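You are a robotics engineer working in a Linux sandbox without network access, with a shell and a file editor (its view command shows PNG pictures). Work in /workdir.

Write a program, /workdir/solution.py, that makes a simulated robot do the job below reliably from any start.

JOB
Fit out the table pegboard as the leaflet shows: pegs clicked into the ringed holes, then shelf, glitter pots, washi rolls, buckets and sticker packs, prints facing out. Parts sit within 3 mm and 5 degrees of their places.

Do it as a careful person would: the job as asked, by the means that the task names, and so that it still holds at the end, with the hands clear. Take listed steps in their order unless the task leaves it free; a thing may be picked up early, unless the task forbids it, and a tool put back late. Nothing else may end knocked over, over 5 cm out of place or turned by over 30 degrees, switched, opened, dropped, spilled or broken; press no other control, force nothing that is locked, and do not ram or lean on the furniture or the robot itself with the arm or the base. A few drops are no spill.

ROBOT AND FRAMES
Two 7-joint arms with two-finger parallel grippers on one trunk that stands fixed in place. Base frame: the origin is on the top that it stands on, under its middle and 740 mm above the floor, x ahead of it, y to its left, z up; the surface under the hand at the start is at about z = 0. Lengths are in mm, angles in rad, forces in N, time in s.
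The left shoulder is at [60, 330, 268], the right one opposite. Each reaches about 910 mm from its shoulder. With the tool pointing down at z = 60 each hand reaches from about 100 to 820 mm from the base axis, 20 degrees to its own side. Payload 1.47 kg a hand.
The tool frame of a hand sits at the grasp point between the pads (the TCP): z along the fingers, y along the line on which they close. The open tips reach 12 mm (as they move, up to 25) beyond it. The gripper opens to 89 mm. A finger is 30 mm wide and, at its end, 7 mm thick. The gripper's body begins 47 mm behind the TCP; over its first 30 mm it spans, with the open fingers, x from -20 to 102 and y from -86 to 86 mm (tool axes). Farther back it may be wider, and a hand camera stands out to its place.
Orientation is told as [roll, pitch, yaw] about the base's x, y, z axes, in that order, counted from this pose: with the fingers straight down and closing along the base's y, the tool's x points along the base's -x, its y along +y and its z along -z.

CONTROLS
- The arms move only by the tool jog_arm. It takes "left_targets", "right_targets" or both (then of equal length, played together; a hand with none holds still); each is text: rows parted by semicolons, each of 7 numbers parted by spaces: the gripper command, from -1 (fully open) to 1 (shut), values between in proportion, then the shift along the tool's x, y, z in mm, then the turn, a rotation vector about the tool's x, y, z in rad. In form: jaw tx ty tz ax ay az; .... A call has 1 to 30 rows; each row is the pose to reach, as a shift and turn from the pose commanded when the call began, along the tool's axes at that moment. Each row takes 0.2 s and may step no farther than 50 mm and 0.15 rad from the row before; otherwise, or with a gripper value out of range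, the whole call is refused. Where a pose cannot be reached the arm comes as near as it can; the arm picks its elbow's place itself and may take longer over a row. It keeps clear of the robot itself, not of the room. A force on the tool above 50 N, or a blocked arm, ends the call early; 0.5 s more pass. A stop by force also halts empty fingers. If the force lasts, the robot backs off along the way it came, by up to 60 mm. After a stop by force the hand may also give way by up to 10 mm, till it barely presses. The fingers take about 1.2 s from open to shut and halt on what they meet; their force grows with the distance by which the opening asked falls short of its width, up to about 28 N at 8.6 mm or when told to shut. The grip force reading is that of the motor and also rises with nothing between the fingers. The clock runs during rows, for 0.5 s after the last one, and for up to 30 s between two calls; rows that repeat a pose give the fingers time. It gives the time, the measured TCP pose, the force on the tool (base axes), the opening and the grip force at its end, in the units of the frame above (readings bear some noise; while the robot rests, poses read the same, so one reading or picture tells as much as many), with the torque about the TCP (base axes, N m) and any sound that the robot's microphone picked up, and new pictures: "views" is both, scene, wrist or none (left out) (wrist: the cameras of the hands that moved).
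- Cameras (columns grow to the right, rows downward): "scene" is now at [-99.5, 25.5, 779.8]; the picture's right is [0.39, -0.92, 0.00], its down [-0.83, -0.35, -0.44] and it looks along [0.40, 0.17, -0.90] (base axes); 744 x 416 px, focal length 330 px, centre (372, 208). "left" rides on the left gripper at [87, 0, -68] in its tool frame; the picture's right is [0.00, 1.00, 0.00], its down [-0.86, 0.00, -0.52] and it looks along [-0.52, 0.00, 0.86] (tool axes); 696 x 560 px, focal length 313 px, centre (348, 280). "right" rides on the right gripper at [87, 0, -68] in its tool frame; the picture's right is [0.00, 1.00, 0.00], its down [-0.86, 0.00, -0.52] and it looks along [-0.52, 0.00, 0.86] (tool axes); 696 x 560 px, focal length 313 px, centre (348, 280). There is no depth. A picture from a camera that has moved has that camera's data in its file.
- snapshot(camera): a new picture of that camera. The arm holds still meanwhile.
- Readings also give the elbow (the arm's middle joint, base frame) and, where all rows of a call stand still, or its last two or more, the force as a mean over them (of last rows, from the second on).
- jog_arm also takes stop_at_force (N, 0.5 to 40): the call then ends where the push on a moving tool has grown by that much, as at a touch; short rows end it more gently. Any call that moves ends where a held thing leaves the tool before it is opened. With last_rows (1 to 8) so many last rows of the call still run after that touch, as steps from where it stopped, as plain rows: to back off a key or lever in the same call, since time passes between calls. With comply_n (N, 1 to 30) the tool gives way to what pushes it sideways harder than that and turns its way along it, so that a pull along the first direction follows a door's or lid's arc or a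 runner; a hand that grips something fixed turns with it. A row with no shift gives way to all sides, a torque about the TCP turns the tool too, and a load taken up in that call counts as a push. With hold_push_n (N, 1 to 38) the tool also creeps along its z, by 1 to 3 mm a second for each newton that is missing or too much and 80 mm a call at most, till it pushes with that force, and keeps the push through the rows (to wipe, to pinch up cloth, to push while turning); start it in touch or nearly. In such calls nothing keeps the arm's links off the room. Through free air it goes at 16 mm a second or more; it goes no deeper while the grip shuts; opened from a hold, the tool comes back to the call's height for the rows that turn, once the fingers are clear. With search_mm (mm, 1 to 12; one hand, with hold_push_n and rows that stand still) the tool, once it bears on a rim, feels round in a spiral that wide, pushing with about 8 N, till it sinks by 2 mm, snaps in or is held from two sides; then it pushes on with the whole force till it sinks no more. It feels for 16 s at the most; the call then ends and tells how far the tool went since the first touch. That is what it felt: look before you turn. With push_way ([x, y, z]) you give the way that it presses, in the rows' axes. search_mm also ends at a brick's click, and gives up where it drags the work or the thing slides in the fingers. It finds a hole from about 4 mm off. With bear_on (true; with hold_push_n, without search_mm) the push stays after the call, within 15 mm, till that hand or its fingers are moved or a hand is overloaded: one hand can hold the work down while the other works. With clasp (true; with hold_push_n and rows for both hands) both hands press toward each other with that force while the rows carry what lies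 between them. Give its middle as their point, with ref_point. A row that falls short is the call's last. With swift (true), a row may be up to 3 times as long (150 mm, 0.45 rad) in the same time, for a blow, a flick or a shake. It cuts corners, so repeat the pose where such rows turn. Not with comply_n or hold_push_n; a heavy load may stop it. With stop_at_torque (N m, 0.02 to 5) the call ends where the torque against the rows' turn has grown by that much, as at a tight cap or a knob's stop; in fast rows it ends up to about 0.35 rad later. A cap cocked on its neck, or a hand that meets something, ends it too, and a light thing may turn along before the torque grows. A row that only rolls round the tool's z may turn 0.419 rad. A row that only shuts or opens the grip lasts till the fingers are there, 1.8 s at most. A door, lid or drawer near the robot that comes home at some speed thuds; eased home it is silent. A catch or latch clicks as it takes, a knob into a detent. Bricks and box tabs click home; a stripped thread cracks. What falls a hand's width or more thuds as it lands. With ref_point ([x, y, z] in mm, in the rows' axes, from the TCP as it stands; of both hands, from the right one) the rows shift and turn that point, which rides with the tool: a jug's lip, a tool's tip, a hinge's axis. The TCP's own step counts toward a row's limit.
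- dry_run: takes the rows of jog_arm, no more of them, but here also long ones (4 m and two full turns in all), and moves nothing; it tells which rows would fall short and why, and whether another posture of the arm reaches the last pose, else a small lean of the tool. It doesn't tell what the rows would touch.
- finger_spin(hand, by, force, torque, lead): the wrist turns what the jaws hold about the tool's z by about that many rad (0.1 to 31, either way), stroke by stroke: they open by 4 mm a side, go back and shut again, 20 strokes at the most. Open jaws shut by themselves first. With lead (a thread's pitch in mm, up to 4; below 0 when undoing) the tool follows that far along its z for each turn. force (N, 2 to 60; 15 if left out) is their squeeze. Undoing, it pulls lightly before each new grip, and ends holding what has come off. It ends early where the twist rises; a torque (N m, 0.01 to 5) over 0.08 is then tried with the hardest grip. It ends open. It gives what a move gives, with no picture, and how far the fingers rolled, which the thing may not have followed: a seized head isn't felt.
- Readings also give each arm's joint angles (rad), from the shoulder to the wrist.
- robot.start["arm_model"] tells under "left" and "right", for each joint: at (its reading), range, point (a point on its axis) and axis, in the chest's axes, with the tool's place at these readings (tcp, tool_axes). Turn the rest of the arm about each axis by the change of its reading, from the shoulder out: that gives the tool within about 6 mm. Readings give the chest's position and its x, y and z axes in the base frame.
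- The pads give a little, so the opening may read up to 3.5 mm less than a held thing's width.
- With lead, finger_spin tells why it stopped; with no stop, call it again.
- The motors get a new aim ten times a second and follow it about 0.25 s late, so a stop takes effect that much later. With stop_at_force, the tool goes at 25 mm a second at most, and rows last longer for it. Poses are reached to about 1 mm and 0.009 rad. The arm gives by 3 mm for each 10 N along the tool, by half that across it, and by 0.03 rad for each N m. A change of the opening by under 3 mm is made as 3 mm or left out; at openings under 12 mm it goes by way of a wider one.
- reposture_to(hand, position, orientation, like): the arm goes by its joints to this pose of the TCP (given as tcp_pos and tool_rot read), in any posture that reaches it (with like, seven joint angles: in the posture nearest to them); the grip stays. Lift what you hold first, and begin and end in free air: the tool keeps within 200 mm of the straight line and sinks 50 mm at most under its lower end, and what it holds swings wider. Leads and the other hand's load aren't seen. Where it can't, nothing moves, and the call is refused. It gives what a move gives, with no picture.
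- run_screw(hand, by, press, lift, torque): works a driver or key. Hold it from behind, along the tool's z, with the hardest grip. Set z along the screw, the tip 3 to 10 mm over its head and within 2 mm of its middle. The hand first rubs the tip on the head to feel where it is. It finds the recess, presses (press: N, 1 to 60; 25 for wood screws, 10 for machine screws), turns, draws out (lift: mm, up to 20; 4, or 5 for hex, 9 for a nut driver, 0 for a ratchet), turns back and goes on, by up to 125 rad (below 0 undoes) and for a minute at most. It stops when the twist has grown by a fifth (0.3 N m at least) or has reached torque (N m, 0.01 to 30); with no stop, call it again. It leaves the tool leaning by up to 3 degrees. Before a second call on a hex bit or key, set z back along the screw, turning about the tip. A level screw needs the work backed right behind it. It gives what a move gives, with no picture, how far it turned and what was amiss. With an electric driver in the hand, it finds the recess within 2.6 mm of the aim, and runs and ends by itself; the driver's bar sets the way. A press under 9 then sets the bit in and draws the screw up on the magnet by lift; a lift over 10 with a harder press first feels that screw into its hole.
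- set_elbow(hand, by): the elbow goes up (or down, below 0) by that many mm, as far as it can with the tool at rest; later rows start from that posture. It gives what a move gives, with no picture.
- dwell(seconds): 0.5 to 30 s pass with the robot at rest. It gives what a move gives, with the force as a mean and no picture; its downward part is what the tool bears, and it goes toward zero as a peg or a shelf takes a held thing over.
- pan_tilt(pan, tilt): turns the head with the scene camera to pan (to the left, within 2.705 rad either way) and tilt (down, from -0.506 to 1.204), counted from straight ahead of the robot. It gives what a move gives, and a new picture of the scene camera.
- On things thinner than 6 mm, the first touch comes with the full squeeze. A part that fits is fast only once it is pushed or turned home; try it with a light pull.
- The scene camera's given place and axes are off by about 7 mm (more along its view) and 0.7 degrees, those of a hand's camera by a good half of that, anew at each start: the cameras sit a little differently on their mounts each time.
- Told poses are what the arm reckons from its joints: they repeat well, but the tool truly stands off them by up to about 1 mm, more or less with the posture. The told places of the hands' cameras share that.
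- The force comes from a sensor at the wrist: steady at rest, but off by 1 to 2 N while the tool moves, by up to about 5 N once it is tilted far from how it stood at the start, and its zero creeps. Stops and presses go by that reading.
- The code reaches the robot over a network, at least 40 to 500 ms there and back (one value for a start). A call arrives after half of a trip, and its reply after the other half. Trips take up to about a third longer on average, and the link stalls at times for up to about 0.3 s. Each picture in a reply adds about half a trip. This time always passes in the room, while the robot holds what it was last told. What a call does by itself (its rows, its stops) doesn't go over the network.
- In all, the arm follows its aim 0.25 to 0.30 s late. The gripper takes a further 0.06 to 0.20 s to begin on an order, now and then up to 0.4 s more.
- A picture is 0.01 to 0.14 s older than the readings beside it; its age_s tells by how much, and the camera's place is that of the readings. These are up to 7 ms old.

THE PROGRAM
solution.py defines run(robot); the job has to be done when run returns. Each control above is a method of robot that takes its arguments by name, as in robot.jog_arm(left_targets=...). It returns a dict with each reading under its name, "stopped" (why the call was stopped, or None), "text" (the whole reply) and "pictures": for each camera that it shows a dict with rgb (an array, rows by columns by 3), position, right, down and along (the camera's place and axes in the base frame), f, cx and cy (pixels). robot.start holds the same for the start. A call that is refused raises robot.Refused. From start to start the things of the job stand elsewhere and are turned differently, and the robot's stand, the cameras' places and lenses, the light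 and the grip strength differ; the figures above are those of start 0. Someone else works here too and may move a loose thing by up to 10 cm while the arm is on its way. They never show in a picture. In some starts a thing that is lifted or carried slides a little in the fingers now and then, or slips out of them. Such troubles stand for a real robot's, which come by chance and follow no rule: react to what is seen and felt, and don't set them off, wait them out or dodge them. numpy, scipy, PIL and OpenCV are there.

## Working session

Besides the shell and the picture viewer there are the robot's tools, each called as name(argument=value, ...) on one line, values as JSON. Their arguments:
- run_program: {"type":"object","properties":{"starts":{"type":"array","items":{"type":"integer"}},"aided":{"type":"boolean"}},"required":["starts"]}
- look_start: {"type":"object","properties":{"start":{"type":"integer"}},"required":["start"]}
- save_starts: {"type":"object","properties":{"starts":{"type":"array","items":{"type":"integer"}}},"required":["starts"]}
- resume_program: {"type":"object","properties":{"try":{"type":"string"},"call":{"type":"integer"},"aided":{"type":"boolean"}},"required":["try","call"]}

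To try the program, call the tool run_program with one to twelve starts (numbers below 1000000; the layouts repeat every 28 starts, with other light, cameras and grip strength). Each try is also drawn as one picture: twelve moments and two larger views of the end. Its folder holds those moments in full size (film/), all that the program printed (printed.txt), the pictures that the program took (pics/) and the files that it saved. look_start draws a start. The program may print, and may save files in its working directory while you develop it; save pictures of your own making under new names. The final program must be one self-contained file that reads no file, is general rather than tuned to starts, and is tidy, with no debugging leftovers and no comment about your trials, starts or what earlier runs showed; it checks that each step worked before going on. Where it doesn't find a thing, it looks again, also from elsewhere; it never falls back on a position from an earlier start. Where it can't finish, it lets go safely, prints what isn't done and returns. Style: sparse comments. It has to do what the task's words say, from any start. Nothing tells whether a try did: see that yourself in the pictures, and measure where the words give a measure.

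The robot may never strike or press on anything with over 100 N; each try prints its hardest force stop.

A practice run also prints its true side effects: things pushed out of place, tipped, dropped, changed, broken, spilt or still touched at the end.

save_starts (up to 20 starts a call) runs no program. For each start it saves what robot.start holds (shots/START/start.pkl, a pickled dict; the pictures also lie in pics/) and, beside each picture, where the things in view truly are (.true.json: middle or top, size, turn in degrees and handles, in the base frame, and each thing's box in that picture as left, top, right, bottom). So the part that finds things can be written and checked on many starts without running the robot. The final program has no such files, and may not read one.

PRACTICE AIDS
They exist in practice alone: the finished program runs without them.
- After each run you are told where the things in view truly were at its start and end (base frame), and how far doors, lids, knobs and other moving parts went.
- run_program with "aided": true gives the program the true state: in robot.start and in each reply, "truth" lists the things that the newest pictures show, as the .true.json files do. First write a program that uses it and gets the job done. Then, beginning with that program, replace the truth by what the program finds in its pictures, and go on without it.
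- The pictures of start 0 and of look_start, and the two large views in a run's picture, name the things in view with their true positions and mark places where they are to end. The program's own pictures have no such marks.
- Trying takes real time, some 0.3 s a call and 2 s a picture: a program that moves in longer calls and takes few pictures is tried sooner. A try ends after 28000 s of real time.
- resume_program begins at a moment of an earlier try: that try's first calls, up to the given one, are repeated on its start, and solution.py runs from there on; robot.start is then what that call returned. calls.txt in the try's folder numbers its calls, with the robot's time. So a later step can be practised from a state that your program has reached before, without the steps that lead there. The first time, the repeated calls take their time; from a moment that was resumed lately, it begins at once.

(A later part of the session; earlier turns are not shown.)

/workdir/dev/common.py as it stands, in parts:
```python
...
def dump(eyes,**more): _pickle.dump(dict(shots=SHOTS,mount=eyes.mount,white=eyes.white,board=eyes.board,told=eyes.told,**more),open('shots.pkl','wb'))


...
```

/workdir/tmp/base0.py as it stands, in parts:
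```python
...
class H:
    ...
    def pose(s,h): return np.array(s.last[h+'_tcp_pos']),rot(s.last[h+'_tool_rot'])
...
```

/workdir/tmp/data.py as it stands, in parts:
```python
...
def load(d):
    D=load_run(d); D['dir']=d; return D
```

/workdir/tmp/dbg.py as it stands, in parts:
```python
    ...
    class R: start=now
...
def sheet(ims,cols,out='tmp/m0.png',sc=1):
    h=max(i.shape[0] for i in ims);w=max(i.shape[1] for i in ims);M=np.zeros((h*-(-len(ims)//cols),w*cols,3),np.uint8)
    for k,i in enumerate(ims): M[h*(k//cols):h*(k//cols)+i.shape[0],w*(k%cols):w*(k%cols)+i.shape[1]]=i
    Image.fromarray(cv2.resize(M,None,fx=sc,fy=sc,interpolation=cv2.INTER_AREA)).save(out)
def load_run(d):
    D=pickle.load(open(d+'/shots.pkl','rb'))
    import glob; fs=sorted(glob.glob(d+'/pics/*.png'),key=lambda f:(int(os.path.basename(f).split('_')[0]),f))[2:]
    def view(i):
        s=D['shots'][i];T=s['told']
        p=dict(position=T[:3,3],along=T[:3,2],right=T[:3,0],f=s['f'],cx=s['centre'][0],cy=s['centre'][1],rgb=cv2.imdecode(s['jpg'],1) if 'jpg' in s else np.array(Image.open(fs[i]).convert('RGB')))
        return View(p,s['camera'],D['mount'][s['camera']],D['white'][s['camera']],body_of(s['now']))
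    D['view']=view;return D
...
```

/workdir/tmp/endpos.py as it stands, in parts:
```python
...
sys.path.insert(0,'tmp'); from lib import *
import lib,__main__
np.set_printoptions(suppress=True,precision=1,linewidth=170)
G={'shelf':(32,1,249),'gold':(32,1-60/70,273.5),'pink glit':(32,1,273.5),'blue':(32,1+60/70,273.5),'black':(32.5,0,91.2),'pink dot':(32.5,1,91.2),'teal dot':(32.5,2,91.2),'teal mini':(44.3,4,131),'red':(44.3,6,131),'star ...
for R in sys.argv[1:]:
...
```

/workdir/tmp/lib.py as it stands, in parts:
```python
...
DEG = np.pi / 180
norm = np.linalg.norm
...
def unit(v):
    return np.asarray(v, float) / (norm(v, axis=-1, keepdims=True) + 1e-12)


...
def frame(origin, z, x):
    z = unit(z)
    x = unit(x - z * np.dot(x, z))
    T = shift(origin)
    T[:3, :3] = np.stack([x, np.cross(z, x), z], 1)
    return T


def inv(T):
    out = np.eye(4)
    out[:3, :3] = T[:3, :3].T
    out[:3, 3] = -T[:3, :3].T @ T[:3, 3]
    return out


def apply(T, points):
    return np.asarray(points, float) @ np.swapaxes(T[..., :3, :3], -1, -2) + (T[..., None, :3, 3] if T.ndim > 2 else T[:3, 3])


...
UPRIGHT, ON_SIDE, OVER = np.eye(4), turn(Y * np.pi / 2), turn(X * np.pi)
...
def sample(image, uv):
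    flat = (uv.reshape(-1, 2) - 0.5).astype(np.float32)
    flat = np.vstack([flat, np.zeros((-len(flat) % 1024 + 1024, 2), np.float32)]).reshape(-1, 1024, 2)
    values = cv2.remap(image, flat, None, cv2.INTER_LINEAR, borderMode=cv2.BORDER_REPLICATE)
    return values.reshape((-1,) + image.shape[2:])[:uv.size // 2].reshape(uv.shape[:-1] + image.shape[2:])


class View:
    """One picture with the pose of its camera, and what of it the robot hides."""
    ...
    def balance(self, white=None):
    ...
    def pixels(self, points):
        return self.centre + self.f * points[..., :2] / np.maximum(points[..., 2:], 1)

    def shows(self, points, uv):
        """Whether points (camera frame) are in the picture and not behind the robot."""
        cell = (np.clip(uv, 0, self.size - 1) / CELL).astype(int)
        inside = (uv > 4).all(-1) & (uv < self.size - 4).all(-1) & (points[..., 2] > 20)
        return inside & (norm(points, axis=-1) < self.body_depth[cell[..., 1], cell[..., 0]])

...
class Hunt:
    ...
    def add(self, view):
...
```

```bash
cd /workdir && sed -n '728,764p' runs/031_start250/log.txt | cut -c1-330; grep ">>>" runs/031_start240/log.txt | grep -A60 -B4 "can't follow" | grep -v "^--" | cut -c5-150 | uniq | head -70
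```

```text
#610 snapshot {'camera': 'right'} t=None ['taken'] 
>>>   check teal roll v89l,90r True L0.84 done True off [-0.  -1.4 -0.8 -0.  -0.7 -0.7] est-true [ 0.4 -2.   0.1] yaw -90 tilt 90
>>> pick teal bucket t1362 #610 right cost 16.2 g35
#611 jog_arm {'left_targets': 30} t=1370.0 [] l:[272.7, 608.5, 316.1] F[0.1, -0.1, -1.1] w56.4 q[-0.11, -0.099, -0.414, 1.963, -0.541, 1.815, -1.607]
#612 jog_arm {'left_targets': 14} t=1373.5 [] l:[168.8, 730.1, 458.6] F[0.1, -0.1, -0.8] w56.4 q[-0.4, -0.239, -0.742, 1.557, -0.168, 1.716, -1.395]
#613 jog_arm {'left_targets': 2} t=1374.6 [] l:[171.6, 734.1, 456.6] F[0.2, -0.1, -0.7] w56.4 q[-0.398, -0.223, -0.75, 1.55, -0.159, 1.707, -1.401]
#614 jog_arm {'right_targets': 1} t=1375.8 [] r:[461.9, 38.7, 204.8] F[0.0, -0.3, 0.3] w69.6 q[-1.265, -0.555, 1.693, 1.997, -2.066, -0.527, 1.3]
#615 jog_arm {'right_targets': 30} t=1382.9 [] r:[587.8, -179.3, 480.9] F[0.0, -0.7, 0.1] w69.6 q[-1.742, 0.489, 2.108, 2.471, -0.068, -0.614, 1.443]
#616 jog_arm {'right_targets': 12} t=1386.0 [] r:[560.0, -314.8, 347.0] F[0.1, -0.2, 0.4] w69.6 q[-1.967, 0.761, 2.162, 2.691, 0.504, -0.449, 1.92]
#617 reposture_to {'hand': 'right', 'position': [560.3301986933575, -314.6550189031924, 348.0842855245254], 'orientation': [-0.5134271305837028, -1.212204288967166, 0.8533060983884715], 'like': [-1.7394362031368786, 0.9749910744041115, 2.1501001558375226, 2.5999261843856516, 0.9611821024088434, -0.6069810304001568, 1.38162926764
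#618 jog_arm {'right_targets': 30} t=1392.7 ["right hand out of reach, approached as far as the arm can: row 23 (row 23: the arm would meet the robot's body; short by 4.0 mm and 0.017 rad)"] r:[332.7, -248.4, 197.1] F[0.2, -0.4, 0.1] w69.6 q[-2.152, 1.611, 1.927, 2.85, 2.346, -0.552, 1.873]
#619 jog_arm {'right_targets': 4} t=1394.4 [] r:[329.1, -229.8, 220.5] F[-0.1, -0.4, -0.2] w69.6 q[-2.058, 1.649, 2.035, 2.847, 2.337, -0.578, 1.84]
>>>   !trouble the right arm met something glide
>>>   !trouble the right arm met something fail
#620 dwell {'seconds': 1.0} t=1396.0 [] 
>>> pick teal bucket t1396 #620 right cost 16.2 g35
#621 jog_arm {'right_targets': 1} t=1397.1 [] r:[329.4, -230.0, 220.6] F[0.0, -0.3, 0.4] w69.6 q[-2.056, 1.646, 2.037, 2.845, 2.34, -0.579, 1.843]
#622 jog_arm {'right_targets': 16} t=1398.5 ["right hand out of reach, approached as far as the arm can: row 3 (row 3: the arm would meet the robot's body; short by 13.0 mm and 0.087 rad)"] r:[331.5, -247.6, 193.2] F[0.0, -0.3, 0.5] w69.6 q[-2.147, 1.653, 1.908, 2.857, 2.304, -0.576, 1.925]
#623 jog_arm {'right_targets': 4} t=1399.9 [] r:[328.8, -229.7, 220.9] F[0.1, -0.3, 0.2] w69.6 q[-2.054, 1.662, 2.046, 2.854, 2.321, -0.588, 1.866]
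>>>   !trouble the right arm met something glide
>>>   !trouble the right arm met something fail
#624 dwell {'seconds': 1.0} t=1401.5 [] 
>>> pick teal bucket t1402 #624 right cost 18.2 g35
#625 jog_arm {'right_targets': 1} t=1402.6 [] r:[328.9, -229.8, 220.8] F[0.0, -0.4, 0.4] w69.6 q[-2.054, 1.663, 2.044, 2.852, 2.32, -0.588, 1.866]
#626 jog_arm {'right_targets': 12} t=1404.0 ["right hand out of reach, approached as far as the arm can: row 3 (row 3: the arm would meet the robot's body; short by 13.0 mm and 0.087 rad)"] r:[330.1, -247.0, 194.6] F[0.0, -0.5, 0.4] w69.6 q[-2.14, 1.674, 1.923, 2.864, 2.283, -0.595, 1.957]
#627 jog_arm {'right_targets': 4} t=1405.4 [] r:[328.5, -229.3, 221.3] F[0.1, -0.6, -0.1] w69.6 q[-2.049, 1.679, 2.054, 2.861, 2.297, -0.599, 1.904]
>>>   !trouble the right arm met something glide
>>>   !trouble the right arm met something fail
#628 dwell {'seconds': 1.0} t=1407.0 [] 
>>> pick teal bucket t1407 #628 right cost 20.2 g35
#629 jog_arm {'right_targets': 1} t=1408.2 [] r:[328.5, -229.4, 221.2] F[0.0, -0.5, 0.1] w69.6 q[-2.049, 1.681, 2.053, 2.861, 2.297, -0.599, 1.902]
#630 jog_arm {'right_targets': 12} t=1409.4 ["right hand out of reach, approached as far as the arm can: row 2 (row 2: the arm would meet the robot's body; short by 4.0 mm and 0.017 rad)"] r:[329.5, -242.9, 198.8] F[0.0, -0.4, 0.3] w69.6 q[-2.128, 1.672, 1.939, 2.866, 2.292, -0.588, 1.937]
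#631 jog_arm {'right_targets': 4} t=1410.8 [] r:[328.1, -228.8, 220.8] F[0.0, -0.4, 0.5] w69.6 q[-2.047, 1.669, 2.058, 2.861, 2.304, -0.595, 1.895]
>>>   !trouble the right arm met something glide
>>>   !trouble the right arm met something fail
#632 dwell {'seconds': 1.0} t=1412.4 [] 
>>> pick teal bucket t1412 #632 left cost 7.2 p164
  find red bucket v86r False L0.34 [361.1 -31.   54.5   0.1  -0.4 -61.9] was [361. -31.  54.] est-true [31.1 45.  -2.5] yaw -47 tilt 11
   search [362. -30.] v86r 0.60 [333. -70.  51.] est-true [ 2.8  6.5 -5.9] yaw -47 tilt 11
   search [350. -86.] v86r 0.64 [332. -77.  61.] est-true [ 1.5 -1.2  3.8] yaw -47 tilt 11
   search [306. -26.] v86r 0.60 [334. -73.  53.] est-true [ 3.9  3.3 -4.4] yaw -47 tilt 11
  !trouble the arm can't follow fail
pick teal bucket t1528 #650 right cost 8.7 g9
  !trouble reposture_to was refused: it found no way there; nothing moved call
  !trouble the right arm does not take the posture travel
  !trouble the right arm does not take the posture fail
pick teal bucket t1538 #656 right cost 10.7 g9
  !trouble reposture_to was refused: it found no way there; nothing moved call
  !trouble the right arm does not take the posture travel
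  !trouble the right arm does not take the posture fail
pick teal bucket t1548 #662 right cost 12.7 g9
  !trouble reposture_to was refused: it found no way there; nothing moved call
  !trouble the right arm does not take the posture travel
  !trouble the right arm does not take the posture fail
pick teal bucket t1559 #668 right cost 13.6 g19
  confirm v87r,88r True L0.76 moved [-0.1  0.1  0.2] est-true [ 0.9 -0.   0.5] yaw 90 tilt 0
  find red bucket v87r,88r True L0.72 [343.7 -74.8  54.    0.3   0.8 -45.4] was [361. -31.  54.] est-true [0.7 0.2 0. ] yaw -45 tilt 0
  review red bucket v87r,88r moved [-17. -44.  -0.] est-true [0.7 0.2 0. ] yaw -45 tilt 0
  !trouble the way to it is not clear clear_for
pick red bucket t1599 #692 right cost 8.7 g27
  !trouble reposture_to was refused: it found no way there; nothing moved call
  confirm v89r True L0.76 moved [ 0.3 -0.1  0. ] est-true [0.9 0.1 0.1] yaw -45 tilt 0
  !trouble the arm can't follow fail
pick red bucket t1630 #707 left cost 8.7 g33
  confirm v90l,91l True L0.77 moved [-1.5 -1.  -0.2] est-true [-0.5 -1.  -0.1] yaw -45 tilt 0
 place t1684 #734 cost 4.2
  measure v92l,93r L0.70 slide [ 1.3 -0.3 -0.3  0.6  1.2  0.5] arm [0. 0. 0.] w 49.6 est-true [0.9 0.6 0.5] yaw 90 tilt 1
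  !trouble no place to look from look
  check red bucket v94l True L0.72 done True off [ 0.2 -0.5  0.2 -1.4 -0.4  0.5] est-true [0.8 0.5 0.3] yaw 90 tilt 2
pick teal bucket t1723 #752 left cost 3.0 g3
  confirm v95l,96l True L0.80 moved [-0.7 -0.6 -0.4] est-true [ 0.2 -0.6  0.2] yaw 90 tilt 0
 place t1776 #780 cost 1.4
  measure v97l,98r L0.70 slide [-0.1  0.1  0.2  0.4 -0.8 -0.6] arm [-0.3  0.1 -0.2] w 50.4 est-true [-0.1 -0.   0.6] yaw 90 tilt 0
  check teal bucket v99l,100r True L0.74 done True off [ 0.6 -0.2 -0.2  1.  -0.8 -0.1] est-true [ 1.2 -0.1  0.9] yaw 90 tilt 1
pick star pack t1818 #806 right cost 3.0 g4
  confirm v101r,102r True L0.68 moved [-1.1  0.3 -0.3] est-true [ 1.  -0.5  0.3] yaw -89 tilt 7
 place t1854 #822 cost 1.7
  measure v103r,104l L0.78 slide [-1.3 -0.8  0.2 -0.1  0.1 -0.6] arm [ 0.4 -0.2  0.1] w 3.9 est-true [-0.3  0.2  0.3] yaw -90 tilt 12
  check star pack v105r,106l True L0.79 done True off [ 1.   0.1 -0.4  0.3 -0.8 -0.7] est-true [1.3 0.1 0.2] yaw -91 tilt 1
pick dot pack t1889 #842 right cost 3.0 g10
  confirm v107r,108r True L0.81 moved [-0.7  0.6 -0.5] est-true [2.1 0.1 0.9] yaw -88 tilt 7
 place t1919 #857 cost 1.5
  measure v109r,110l L0.83 slide [ 0.2 -0.5  0.1 -0.4  0.2 -0.2] arm [-0.2 -0.4  0.1] w 3.9 est-true [ 0.7 -0.4 -0.2] yaw -90 tilt 12
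  check dot pack v111r,112l True L0.80 done True off [ 0.6 -1.  -0.3 -1.  -0.5  0. ] est-true [ 0.9 -1.   0.2] yaw -90 tilt 1
inspect t1960 #878
  check shelf v113l,114l True L0.61 done True off [ 1.7 -0.4 -1.5  0.  -0.9 -0.2] est-true [ 1.5 -0.4  0.1] yaw -90 tilt 2
  check gold pot v113l,114l True L0.44 done True off [ 1.2 -0.3  0.1  0.2  0.9  0. ] est-true [ 1.5 -0.7 -0.3] yaw -13 tilt 2
  check pink pot v113l,114l True L0.46 done True off [-0.6  0.5  0.6  0.6  1.9  0. ] est-true [0.6 0.  0.2] yaw -117 tilt 2
  check blue pot v113l,114l True L0.48 done True off [-1.5 -0.   0.1 -0.3  0.7 -0. ] est-true [-0.5 -0.5 -0.4] yaw -50 tilt 2
  check black roll v113l,114l True L0.79 done True off [ 0.3 -0.1 -0.6  0.  -0.1  2.3] est-true [ 0.6 -0.1 -0.3] yaw 91 tilt 90
  check pink roll v113l,114l True L0.76 done True off [-0.9 -0.5 -0.6 -0.   0.1  0.1] est-true [ 0.4 -0.5 -0.4] yaw -90 tilt 90
  check teal roll v113l,114l True L0.81 done True off [ 0.2 -0.2 -0.4  0.  -0.2  0.9] est-true [ 0.4 -0.2 -0.2] yaw 92 tilt 90
  check teal bucket v115l,116l True L0.75 done True off [ 0.8 -0.1  0.1  1.2 -0.3  0.2] est-true [ 1.4 -0.2  1.1] yaw 90 tilt 1
  check red bucket v115l,116l True L0.71 done True off [ 1.6 -0.8  0.3 -1.1 -0.   3. ] est-true [2.2 0.2 0.4] yaw 90 tilt 2
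  check star pack v115l,116l True L0.85 done True off [ 1.   0.2 -0.3  0.3 -0.9 -0.9] est-true [1.2 0.1 0.2] yaw -91 tilt 1
  check dot pack v115l,116l True L0.85 done True off [ 0.4 -0.6 -0.3 -1.1 -0.7 -0.5] est-true [ 0.7 -0.6  0.3] yaw -90 tilt 1
END 2024.0 cpu 147 rss 333 board [575.8 130.  100. ] []
```

```bash
cd /workdir && grep ">>>" runs/031_start245/log.txt | sed -n '/pick pink pot/,/pick black/p' | cut -c5-170; cat tmp/pv.py; sed -n 268,284p parts/30_rig.py
```

```text
pick pink pot t957 #422 left cost 3.9 g3
  confirm v65l,66l True L0.93 moved [-0.9  1.  -0. ] est-true [ 0.1  0.6 -0. ] yaw 170 tilt 0
 place t1003 #451 cost 1.5
  !trouble the left arm did not get through (stopped in row 20 (left hand): the held thing left the tool; the commanded pose is now the measured one) expect
  !trouble the left arm did not get through (stopped in row 20 (left hand): the held thing left the tool; the commanded pose is now the measured one) fail
  DROP pink pot #453 at [384. 131. 203.] hung False
  SEEK pink pot #453 fallen True near [383.83 131.25 202.72]
   search [385. 137.] v67l,68l 0.13 [401. 146.   7.] est-true [184.9 116.9  -7.9] yaw -42 tilt 90
   search [221.  33.] v67l,68l 0.75 [218.  30.  15.] est-true [ 1.7  1.1 -0.2] yaw -42 tilt 90
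   search [173.   5.] v67l,68l 0.76 [219.  31.  17.] est-true [3.3 1.7 1.9] yaw -42 tilt 90
   search [219.  31.] v69l,70l 0.77 [216.  30.  14.] est-true [ 0.1  0.6 -0.6] yaw -42 tilt 90
   verify 0.77 [215.8  29.   15.  -37.6  84.2  37.6]
   hunt cpu 8 t 31 found True
pick pink pot t1040 #469 left cost 5.4 g7
  confirm v71l,72l True L0.81 moved [-0.3 -0.8 -0. ] est-true [-0.5 -0.8 -0. ] yaw -42 tilt 90
 place t1070 #485 cost 2.1
  !trouble the left arm did not get through (stopped in row 25 (left hand): the held thing left the tool; the commanded pose is now the measured one) expect
  !trouble the left arm did not get through (stopped in row 25 (left hand): the held thing left the tool; the commanded pose is now the measured one) fail
  DROP pink pot #487 at [496. 100. 308.] hung False
  SEEK pink pot #487 fallen True near [495.51  99.7  307.64]
   search [545. 230.] v73l,74l 0.11 [539. 186. 282.] est-true [259.5 -55.3 261. ] yaw 56 tilt 90
   search [545. 170.] v73l,74l 0.12 [538. 163. 282.] est-true [258.3 -77.5 261.1] yaw 56 tilt 90
   search [545. 110.] v73l,74l 0.12 [538. 149. 283.] est-true [258.4 -92.2 261.9] yaw 56 tilt 90
   search [493. 101.] v75l,76l 0.12 [463. 190.  31.] est-true [183.4 -50.9  10.2] yaw 56 tilt 90
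   search [281. 241.] v73l,74l,75l,76l 0.76 [279. 242.  19.] est-true [-0.7  0.6 -2.1] yaw 56 tilt 90
   search [253. 289.] v73l,74l,75l,76l 0.76 [279. 242.  19.] est-true [-0.8  0.7 -2.3] yaw 56 tilt 90
   search [279. 242.] v77l,78l 0.77 [280. 241.  21.] est-true [-0.   0.1  0.1] yaw 56 tilt 90
   verify 0.77 [279.9 241.1  21.   27.1  87.  -27.1]
   hunt cpu 16 t 42 found True
pick pink pot t1119 #506 left cost 5.5 g6
  confirm v79l,80l True L0.84 moved [ 0.5  0.3 -0. ] est-true [ 0.4  0.3 -0. ] yaw 56 tilt 90
 place t1146 #522 cost 2.4
  !trouble no place to look from look
  measure v81l,82r L0.74 slide [ 0.5 -0.2  0.9  0.1  1.5 -0.2] arm [-0.3  0.9  0.2] w 29.6 est-true [ 0.5 -0.9 -0.8] yaw 150 tilt 179
  peck 1 [ 0.4 -0.2 -0.9] [-0.5  0.  -0.2]
  !trouble no place to look from look
  check pink pot v83l,84r True L0.52 done True off [ 0.  -1.2 -1.1 -0.3 -1.2  0. ] est-true [-0.4 -0.8 -0.3] yaw 151 tilt 178
pick blue pot t1198 #547 left cost 3.5 g0
  confirm v85l,86l True L0.69 moved [-0.6 -0.3 -0.1] est-true [-0. -1.  0.] yaw -68 tilt 0
 place t1232 #565 cost 1.7
  measure v87l,88r L0.81 slide [-1.3  0.2  0.  -0.1 -0.3  0.1] arm [-0.   0.8  0.3] w 29.6 est-true [ 0.5  0.1 -0.3] yaw 144 tilt 0
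  peck 1 [0.8 0.1 0.3] [-0.5 -0.1  0.6]
  check blue pot v89l,90r True L0.53 done True off [-0.6 -0.3 -0.1 -0.2 -0.7  0. ] est-true [-0.5 -0.3  0.5] yaw 145 tilt 2
pick black roll t1271 #585 left cost 4.2 g4
# pv.py cols scale start:view[:x,y,z] ... raw pictures (brightened), marking a point; env RUN
import sys,os,glob; sys.path.insert(0,'tmp')
from dbg import *
R=os.environ.get('RUN','026'); ims=[]; C={}
for a in sys.argv[3:]:
    s,v,*ps=a.split(':'); D=C.get(s) or C.setdefault(s,load_run(f'runs/{R}_start{s}')); V=D['view'](int(v))
    im=np.clip(V.rgb*float(os.environ.get('GAIN',1.25)),0,255).astype(np.uint8); cv2.putText(im,f'{s}:{v}',(5,20),0,.7,(255,0,255),2)
    for p in ps:
        uv=V.pixels(apply(inv(V.pose),np.array(p.split(','),float))); cv2.circle(im,tuple(uv.astype(int).tolist()),22,(255,0,255),1)
    ims.append(im)
sheet(ims,int(sys.argv[1]),sc=float(sys.argv[2]))
        poses = np.array([self.tool(hand), *path])
        space = clearance(placed(poses, self.tool_balls(hand)), self.room())
        tight = np.minimum(space[:-1], space[1:]) < TIGHT
        for leg in np.split(np.arange(len(path)), np.flatnonzero(np.diff(tight)) + 1):
            pace = dict(step=15, stop_at_force=BUMP) if tight[leg[0]] else dict(step=STRIDE + 5)
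            stopped = self.jog(hand, path[leg], rest=rest * (leg[-1] == len(path) - 1), **pace)
            if stopped or norm(self.force(hand)) > BUMP + 3 or gap(self.tool(hand), path[leg[-1]])[0] > 20:
                if len(self.load[hand]) and "left the tool" in str(stopped):
                    break
                passed = np.argmin([distance + 100 * angle for distance, angle in map(partial(gap, self.tool(hand)), poses)])
                self.jog(hand, poses[max(passed - 2, 0):max(passed, 1)][::-1], step=10)
                raise Trouble(f"the {hand} arm met something")
        self.expect(hand, path[-1])

    def expect(self, hand, T):
        if not self.now["stopped"] and 4 < gap(self.tool(hand), T)[0] < 20:
            self.jog(hand, [T], step=15, rest=1)
```

```bash
cd /workdir && cat > tmp/potz.py <<'EOF'
import sys; sys.path.insert(0,'tmp')
from dbg import *
D=load_run('runs/031_start245'); ims=[]
for v,name in ((65,'pink glit'),(71,'pink glit'),(72,'pink glit'),(79,'pink glit'),(80,'pink glit'),(81,'pink glit'),(82,'pink glit'),(83,'pink glit'),(85,'blue'),(89,'blue'),(89,'pink glit'),(90,'pink glit')):
    V=D['view'](v); t=[t for t in D['shots'][v]['truth'] if name in t['name']][0]; p=apply(inv(V.pose),np.array(t['centre'],float)); uv=V.pixels(p); h=int(38*V.f/p[2])
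    im=cv2.getRectSubPix(V.rgb,(2*h,2*h),tuple(map(float,uv))); im=np.clip(cv2.resize(im,(320,320),interpolation=cv2.INTER_CUBIC)*1.3,0,255).astype(np.uint8); cv2.putText(im,f"{v} tilt {t['tilt']}",(5,20),0,.6,(255,255,0),2); ims.append(im)
sheet(ims,4,sc=1)
EOF
OMP_NUM_THREADS=1 timeout 200 python tmp/potz.py; grep ">>>" runs/031_start240/log.txt | grep -B14 "find red bucket v86r" | cut -c5-170;  sed -n '/pick teal bucket t1528/,/pick teal bucket t1538/p' runs/031_start240/log.txt | cut -c1-420; grep -B12 "pick teal bucket t1528" runs/031_start240/log.txt | grep "^#" | cut -c1-250
```

```text
  measure v70l,71r L0.69 slide [ 0.7  0.3  0.6  0.   0.2 -0. ] arm [-0.  -0.1 -0.1] w 43.7 est-true [ 0.8 -0.5 -0.1] yaw 90 tilt 90
  check black roll v72l,73r True L0.77 done True off [ 0.3 -0.2 -0.4 -0.   0.5  2.5] est-true [ 0.5 -0.2 -0.2] yaw 91 tilt 90
pick pink roll t1301 #559 left cost 4.9 g4
  confirm v74l,75l True L0.91 moved [-1.5 -0.2 -0. ] est-true [-0.2 -0.2 -0.7] yaw 5 tilt 0
 place t1350 #579 cost 3.0
  measure v76l,77r L0.72 slide [-1.1  0.4  0.5 -0.  -0.2 -0. ] arm [0. 0. 0.] w 44.0 est-true [ 0.9  0.3 -0.3] yaw -90 tilt 90
  check pink roll v78l,79r True L0.76 done True off [-0.8 -0.6 -0.6  0.  -0.2  0.1] est-true [ 0.5 -0.6 -0.3] yaw -90 tilt 90
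pick teal roll t1400 #603 left cost 3.8 g4
  confirm v80l,81l True L0.93 moved [-1.4  0.  -0. ] est-true [-0.3 -0.6 -0.3] yaw 154 tilt 0
 place t1440 #619 cost 1.2
  measure v82l,83r L0.72 slide [-1.1  0.1  0.9  0.  -0.8  0. ] arm [0.2 0.4 0.1] w 43.7 est-true [ 0.8 -0.4 -0.4] yaw 87 tilt 90
  check teal roll v84l,85r True L0.81 done True off [ 0.3 -0.3 -0.5  0.  -0.3  0.2] est-true [ 0.6 -0.3 -0.2] yaw 92 tilt 90
pick teal bucket t1488 #642 right cost 7.9 g9
  confirm v86r True L0.73 moved [ 0.1  0.9 -0.1] est-true [ 1.  -0.1  0.4] yaw 90 tilt 0
  find red bucket v86r False L0.34 [361.1 -31.   54.5   0.1  -0.4 -61.9] was [361. -31.  54.] est-true [31.1 45.  -2.5] yaw -47 tilt 11
>>> pick teal bucket t1528 #650 right cost 8.7 g9
#651 jog_arm {'right_targets': 1} t=1529.1 [] r:[329.5, -131.6, 79.1] F[-0.1, 0.3, -0.1] w70.0 q[-0.204, -0.511, 1.225, 2.93, -2.45, 0.374, -2.981]
#652 jog_arm {'right_targets': 4} t=1530.8 [] r:[330.4, -132.3, 81.6] F[-0.1, 0.1, -0.3] w70.0 q[-0.168, -0.497, 1.168, 2.937, -2.482, 0.38, -2.991]
>>>   !trouble reposture_to was refused: it found no way there; nothing moved call
!! reposture_to was refused: it found no way there; nothing moved {'hand': 'right', 'position': [330.48829266987013, -132.35429676570888, 81.82184748712035], 'orientation': [0.006857170318701922, 0.9772949345357231, -2.8655978359567627], 'like': [-0.29090528150662354, -0.6621921728278739, 1.3928991316564887, 2.8925161654089457, -2.6467977929162716, 0.27614107181543734, -2.6561734966767174]}
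#653 jog_arm {'right_targets': 4} t=1532.5 [] r:[330.4, -132.4, 82.7] F[-0.2, 0.2, -0.6] w70.0 q[-0.164, -0.503, 1.157, 2.932, -2.498, 0.363, -2.995]
>>>   !trouble reposture_to was refused: it found no way there; nothing moved call
!! reposture_to was refused: it found no way there; nothing moved {'hand': 'right', 'position': [330.53275126934875, -132.32196754844676, 82.07557362844457], 'orientation': [0.007022406068882825, 0.9772573040318195, -2.8654339475436554], 'like': [-0.2899433026501741, -0.6627096939005139, 1.3914124156978236, 2.892259949520744, -2.6475888154327407, 0.2750045665402357, -2.6560707098988927]}
#654 jog_arm {'right_targets': 5} t=1534.5 [] r:[330.1, -132.5, 79.1] F[-0.1, 0.2, -0.2] w70.0 q[-0.194, -0.497, 1.204, 2.936, -2.489, 0.387, -2.969]
>>>   !trouble reposture_to was refused: it found no way there; nothing moved call
!! reposture_to was refused: it found no way there; nothing moved {'hand': 'right', 'position': [330.1831772216322, -132.39444184226144, 79.13167378654421], 'orientation': [0.005285236111076452, 0.9774685788232937, -2.8669699500762276], 'like': [-0.3029589835550326, -0.6559991553693241, 1.4096702451336354, 2.8940373193600353, -2.638654602582584, 0.2882401657473785, -2.6579066549538135]}
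#655 jog_arm {'right_targets': 3} t=1536.1 [] r:[330.5, -132.5, 81.1] F[-0.2, 0.2, -0.4] w70.0 q[-0.173, -0.497, 1.175, 2.937, -2.51, 0.384, -2.969]
>>>   !trouble reposture_to was refused: it found no way there; nothing moved call
!! reposture_to was refused: it found no way there; nothing moved {'hand': 'right', 'position': [330.48829266987013, -132.35429676570888, 81.82184748712035], 'orientation': [0.006857170318701922, 0.9772949345357231, -2.8655978359567627], 'like': [-0.29090528150662354, -0.6621921728278739, 1.3928991316564887, 2.8925161654089457, -2.6467977929162716, 0.27614107181543734, -2.6561734966767174]}
>>>   !trouble the right arm does not take the posture travel
>>>   !trouble the right arm does not take the posture fail
#656 dwell {'seconds': 1.0} t=1538.0 [] 
>>> pick teal bucket t1538 #656 right cost 10.7 g9
#645 jog_arm {'right_targets': 1} t=1502.9 [] r:[471.5, 121.4, 198.6] F[-0.3, 0.1, -0.2] w70.0 q[-0.07, 0.335, 0.841, 2.126, -1.094, 0.145, 0.873]
#646 jog_arm {'right_targets': 30} t=1509.8 [] r:[280.3, 56.6, 126.3] F[-0.3, 0.0, -0.3] w70.0 q[-0.059, -0.188, 1.117, 2.574, -1.963, 0.197, -1.227]
#647 jog_arm {'right_targets': 25} t=1516.0 [] r:[329.5, -131.6, 79.0] F[-0.1, 0.3, -0.3] w70.0 q[-0.206, -0.511, 1.227, 2.93, -2.45, 0.375, -2.981]
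#648 dwell {'seconds': 0.5} t=1517.2 [] 
#649 snapshot {'camera': 'right'} t=None ['taken'] 
#650 dwell {'seconds': 1.0} t=1527.9 [] 
```

View /workdir/tmp/m0.png

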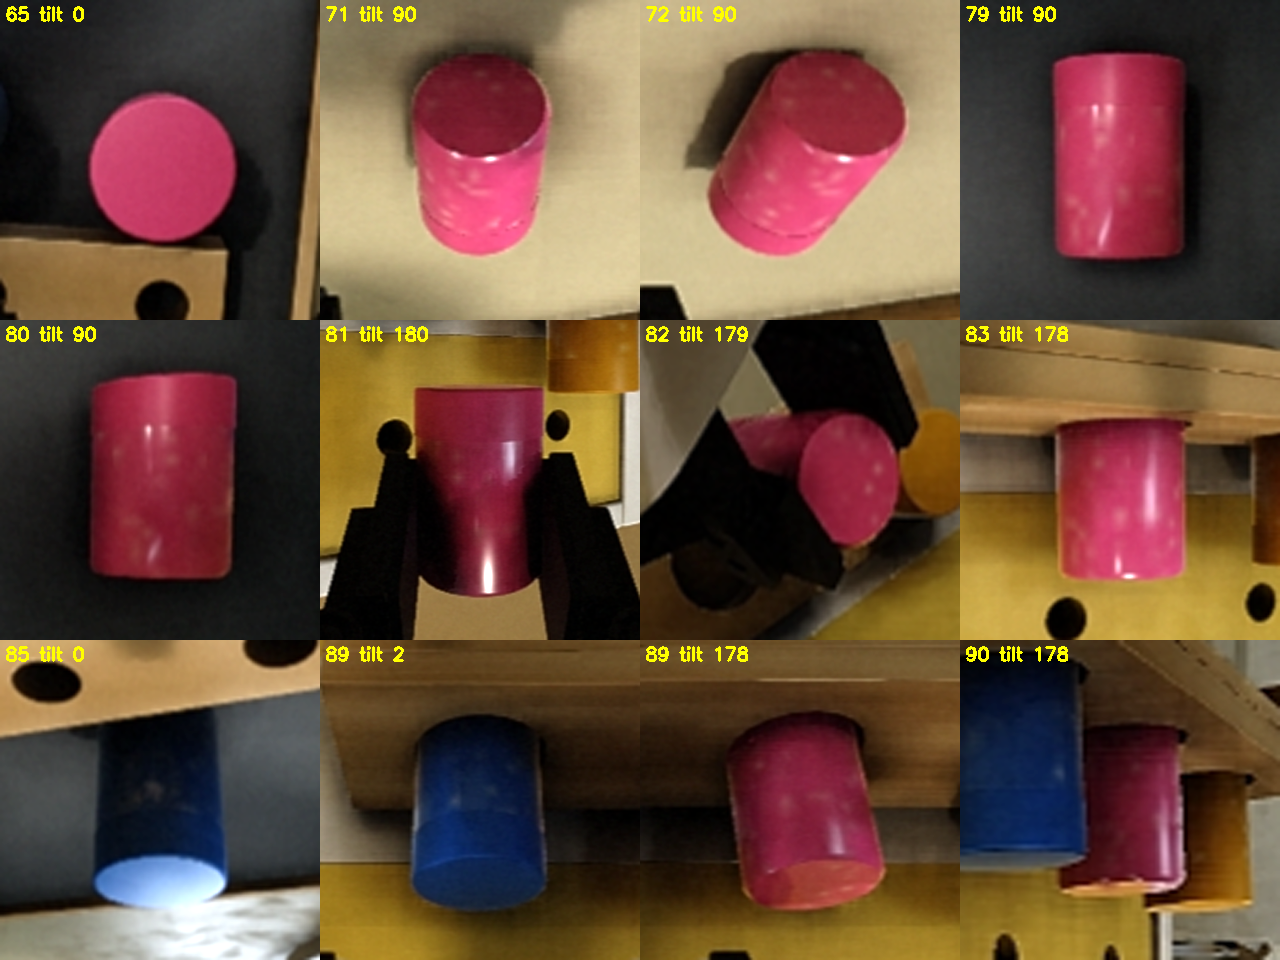

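```bash
cd /workdir && cat > tmp/closeups.py <<'EOF'
import sys; sys.path.insert(0,'tmp')
from dbg import *
ims=[]
for s,key,hm,n in ((237,'mini bucket',62,8),(239,'washi',34,6),(237,'shelf',110,2),(237,'peg',50,4)):
    D=load_run(f'runs/031_start{s}'); c=[]
    for v,sh in enumerate(D['shots']):
        for m in sh.get('marks',[]):
            k={'mini bucket':'bucket','washi':'roll'}.get(key,key)
            if k in m['name'] and m['what'] in (('confirm','check') if k!='peg' else ('measure','slid','check')): c.append((v,m))
    for v,m in [c[int(i)] for i in np.linspace(0,len(c)-1,n)]:
        V=D['view'](v); p=apply(inv(V.pose),m['pose'][:3,3]); uv=V.pixels(p); h=int(hm*V.f/p[2])
        im=cv2.getRectSubPix(V.rgb,(2*h,2*h),tuple(map(float,uv))); im=np.clip(cv2.resize(im,(300,300),interpolation=cv2.INTER_CUBIC)*1.4,0,255).astype(np.uint8); cv2.putText(im,f"{s}:{v} {m['name']}",(5,20),0,.5,(255,255,0),1); ims.append(im)
sheet(ims,5,sc=1)
EOF
OMP_NUM_THREADS=1 timeout 200 python tmp/closeups.py; python - <<'EOF'
import json; d=json.load(open('/workdir/start0/pics/000_scene.true.json')) if __import__('os').path.exists('/workdir/start0/pics/000_scene.true.json') else json.load(open(__import__('glob').glob('/workdir/shots/0/pics/*scene.true.json')[0]))
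t=d['things'] if isinstance(d,dict) else d
for x in t[:3]: print(x)
EOF
```

```text
{'name': 'pot shelf', 'centre': [266.0, 529.0, 15.0], 'size': [190.0, 54.0, 23.0], 'yaw': -96.0, 'tilt': 2, 'foot_top_z': [1.0, 29.0], 'box': [231, 137, 266, 150]}
{'name': 'gold glitter pot', 'centre': [403.0, 341.0, 28.0], 'size': [30.0, 30.0, 44.0], 'yaw': -8.0, 'tilt': 0, 'foot_top_z': [6.0, 50.0], 'box': [336, 132, 348, 150]}
{'name': 'pink glitter pot', 'centre': [329.0, 371.0, 28.0], 'size': [30.0, 30.0, 44.0], 'yaw': 72.0, 'tilt': 0, 'foot_top_z': [6.0, 50.0], 'box': [314, 149, 327, 166]}
```

View /workdir/tmp/m0.png

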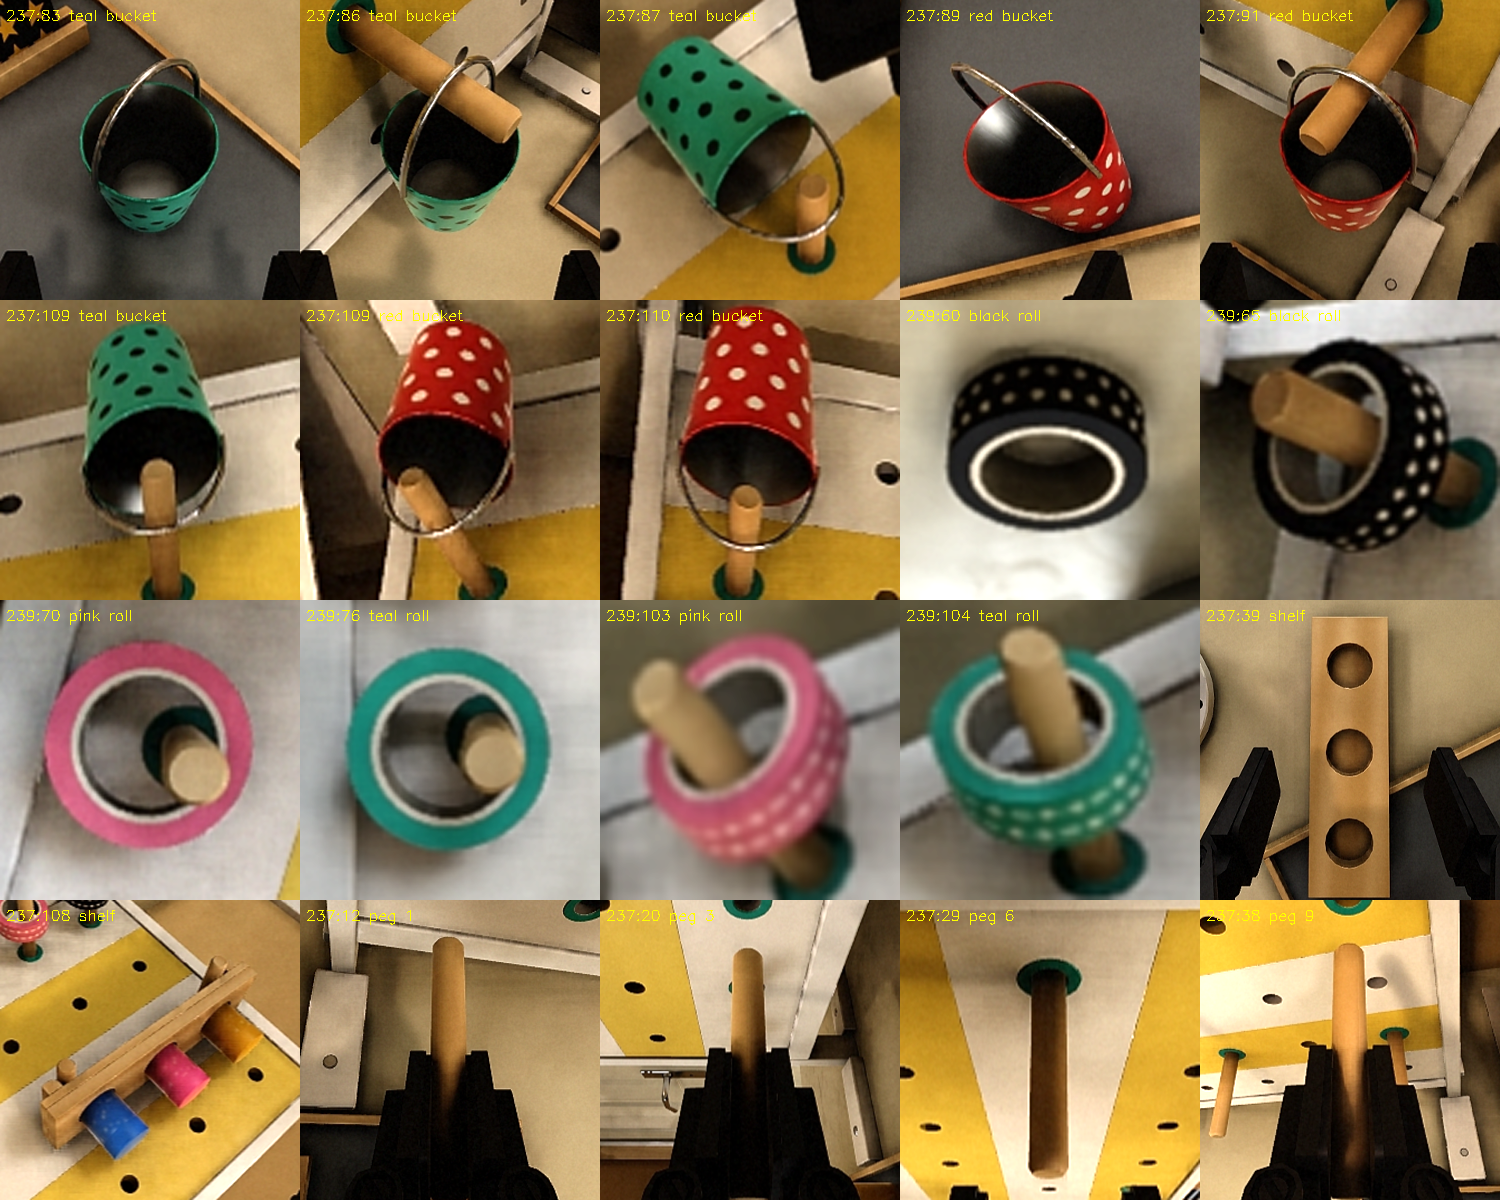

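```bash
cd /workdir && cat tmp/dbg.py | head -30; cat > tmp/lidset.py <<'EOF'
import sys,glob,pickle,gc; sys.path.insert(0,'tmp')
from dbg import *
out=[]
for d in sorted(sum((glob.glob(f'runs/{R}_start*') for R in sys.argv[2:]),[])):
    try: D=load_run(d)
    except Exception as e: continue
    seen=set()
    for v,sh in enumerate(D['shots']):
        for m in sh.get('marks',[]):
            if 'pot' not in m['name'] or m['what'] not in ('confirm','measure','check') or (m['name'],m['what'],tuple(m['views'])) in seen or m['pose'] is None: continue
            seen.add((m['name'],m['what'],tuple(m['views'])))
            t=[t for t in D['shots'][m['views'][-1]]['truth'] if m['name'].split()[0]+' glit' in t['name']][0]
            if norm(m['pose'][:3,3]-t['centre'])>5: continue
            vs=[]
            for n,P in zip(m['views'],m['poses']):
                V=D['view'](n); V.pose=P
                p=apply(inv(P),m['pose'][:3,3]); uv=V.pixels(p); h=int(34*V.f/max(p[2]-25,30))+8
                x0,y0=np.maximum((uv-h)//4*4,0).astype(int); x1,y1=np.minimum(uv+h,V.size).astype(int)
                if x1-x0<12 or y1-y0<12: continue
                vs.append(dict(n=n,pose=P,f=V.f,centre=V.centre,size=V.size,x0=x0,y0=y0,rgb=V.rgb[y0:y1,x0:x1].copy(),body_depth=V.body_depth.astype(np.float16),white=D['white'][V.camera]))
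            out.append(dict(run=d[5:],what=m['what'],colour=m['name'].split()[0],pose=m['pose'],tilt=t['tilt'],yaw=t['yaw'],views=vs))
    print(d,len(out),flush=True); del D; gc.collect()
pickle.dump(out,open(f'tmp/lid_{sys.argv[1]}.pkl','wb'))
EOF
export OMP_NUM_THREADS=1; (timeout 550 python tmp/lidset.py a 026 027 028 > tmp/a.txt 2>&1 &) ; timeout 550 python tmp/lidset.py b 029 031 025 2>&1 | tail -2; tail -2 tmp/a.txt
```

```text
import os,sys,json,pickle,time; sys.path.insert(0,'.'); sys.path.insert(0,'tmp')
from lib import *
from PIL import Image
np.set_printoptions(suppress=True,precision=2,linewidth=170)
def body_of(now):
    class R: start=now
    r=Rig(R); return np.vstack([r.body(h) for h in HANDS])
def draw(view,items,mask=True,sc=1):
    im=cv2.resize(view.rgb.copy(),None,fx=sc,fy=sc,interpolation=cv2.INTER_CUBIC)
    if mask:
        m=cv2.resize((view.body_depth<9000).astype(np.uint8),None,fx=CELL*sc,fy=CELL*sc,interpolation=cv2.INTER_NEAREST)
        cv2.drawContours(im,cv2.findContours(m,cv2.RETR_LIST,cv2.CHAIN_APPROX_NONE)[0],-1,(0,160,255),1)
    for shape,T,*c in items:
        _,_,uv,n,seen=(v[0] for v in view.trace(shape,(inv(view.pose)@T)[None]))
        for p in uv[seen]: cv2.circle(im,tuple(((p*sc-.5)*16).astype(int).tolist()),14,c[0] if c else (255,0,255),-1,cv2.LINE_AA,4)
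    return im
def sheet(ims,cols,out='tmp/m0.png',sc=1):
    h=max(i.shape[0] for i in ims);w=max(i.shape[1] for i in ims);M=np.zeros((h*-(-len(ims)//cols),w*cols,3),np.uint8)
    for k,i in enumerate(ims): M[h*(k//cols):h*(k//cols)+i.shape[0],w*(k%cols):w*(k%cols)+i.shape[1]]=i
    Image.fromarray(cv2.resize(M,None,fx=sc,fy=sc,interpolation=cv2.INTER_AREA)).save(out)
def load_run(d):
    D=pickle.load(open(d+'/shots.pkl','rb'))
    import glob; fs=sorted(glob.glob(d+'/pics/*.png'),key=lambda f:(int(os.path.basename(f).split('_')[0]),f))[2:]
    def view(i):
        s=D['shots'][i];T=s['told']
        p=dict(position=T[:3,3],along=T[:3,2],right=T[:3,0],f=s['f'],cx=s['centre'][0],cy=s['centre'][1],rgb=cv2.imdecode(s['jpg'],1) if 'jpg' in s else np.array(Image.open(fs[i]).convert('RGB')))
        return View(p,s['camera'],D['mount'][s['camera']],D['white'][s['camera']],body_of(s['now']))
    D['view']=view;return D
def kind_of(t):
    n=t['name']
runs/031_start250 309
runs/031_start252 322
runs/028_start194 162
runs/028_start195 174
```

```bash
cd /workdir && cat > tmp/lid.py <<'EOF'
import sys,pickle; sys.path.insert(0,'tmp')
from dbg import *
S=sum((pickle.load(open(f'tmp/lid_{k}.pkl','rb')) for k in 'ab'),[])
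def mk(d):
    V=View.__new__(View); V.pose,V.f,V.centre,V.size,V.body_depth=d['pose'],d['f'],d['centre'],d['size'],d['body_depth'].astype(float)
    V.rgb=np.zeros((*V.size[::-1],3),np.uint8); h,w=d['rgb'].shape[:2]; V.rgb[d['y0']:d['y0']+h,d['x0']:d['x0']+w]=d['rgb']; V.balance(d['white']) if 0 else None; V.white=d['white']; return V
def up(c):
    P=c['pose']
    if c['tilt']<30: return P if P[2,2]>0 else P@OVER
    if c['tilt']>150: return P if P[2,2]<0 else P@OVER
    return P
def unwrap(V,P):
    T=frame(P[:3,3],P[:3,2],V.pose[:3,3]-P[:3,3]); a,z=np.meshgrid(np.linspace(-60,60,63)*DEG,np.linspace(22,-22,89))
    p=apply(inv(V.pose)@T,np.stack([15*np.cos(a),15*np.sin(a),z],-1).reshape(-1,3)).reshape(*a.shape,3); uv=V.pixels(p)
    return sample(V.rgb.astype(np.float32),uv),V.shows(p,uv),norm(p[44,31]),abs(unit(V.pose[:3,3]-P[:3,3])@P[:3,2])
if __name__=='__main__':
    import collections; print(collections.Counter((c['what'],c['colour'],30<c['tilt']<150) for c in S))
    ims=[]; R=np.random.default_rng(int(sys.argv[2]))
    for col in ('gold','pink','blue'):
        C=[c for c in S if c['colour']==col and c['what']==sys.argv[1] and c['views']]; C=[C[i] for i in R.permutation(len(C))]; C.sort(key=lambda c:not 30<c['tilt']<150); C=C[:10]+C[-14:]
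        for c in C[:24]:
            im,ok,d,cs=unwrap(mk(c['views'][0]),up(c)); im=np.clip(im*170/np.percentile(im.max(2),60)*np.where(ok,1,.4)[...,None],0,255).astype(np.uint8); im=cv2.resize(im,None,fx=2,fy=2,interpolation=cv2.INTER_CUBIC); cv2.putText(im,f"{c['tilt']} {d:.0f}",(2,95),0,.4,(255,255,255),1); ims.append(np.pad(im,((1,3),(1,1),(0,0))))
    sheet(ims,12)
EOF
OMP_NUM_THREADS=1 timeout 200 python tmp/lid.py confirm 0
```

```text
Counter({('check', 'pink', False): 80, ('check', 'blue', False): 74, ('check', 'gold', False): 71, ('measure', 'pink', False): 53, ('confirm', 'pink', False): 44, ('measure', 'blue', False): 43, ('confirm', 'blue', False): 39, ('measure', 'gold', False): 38, ('confirm', 'gold', False): 38, ('confirm', 'pink', True): 8, ('confirm', 'gold', True): 6, ('measure', 'gold', True): 1, ('confirm', 'blue', True): 1})
```

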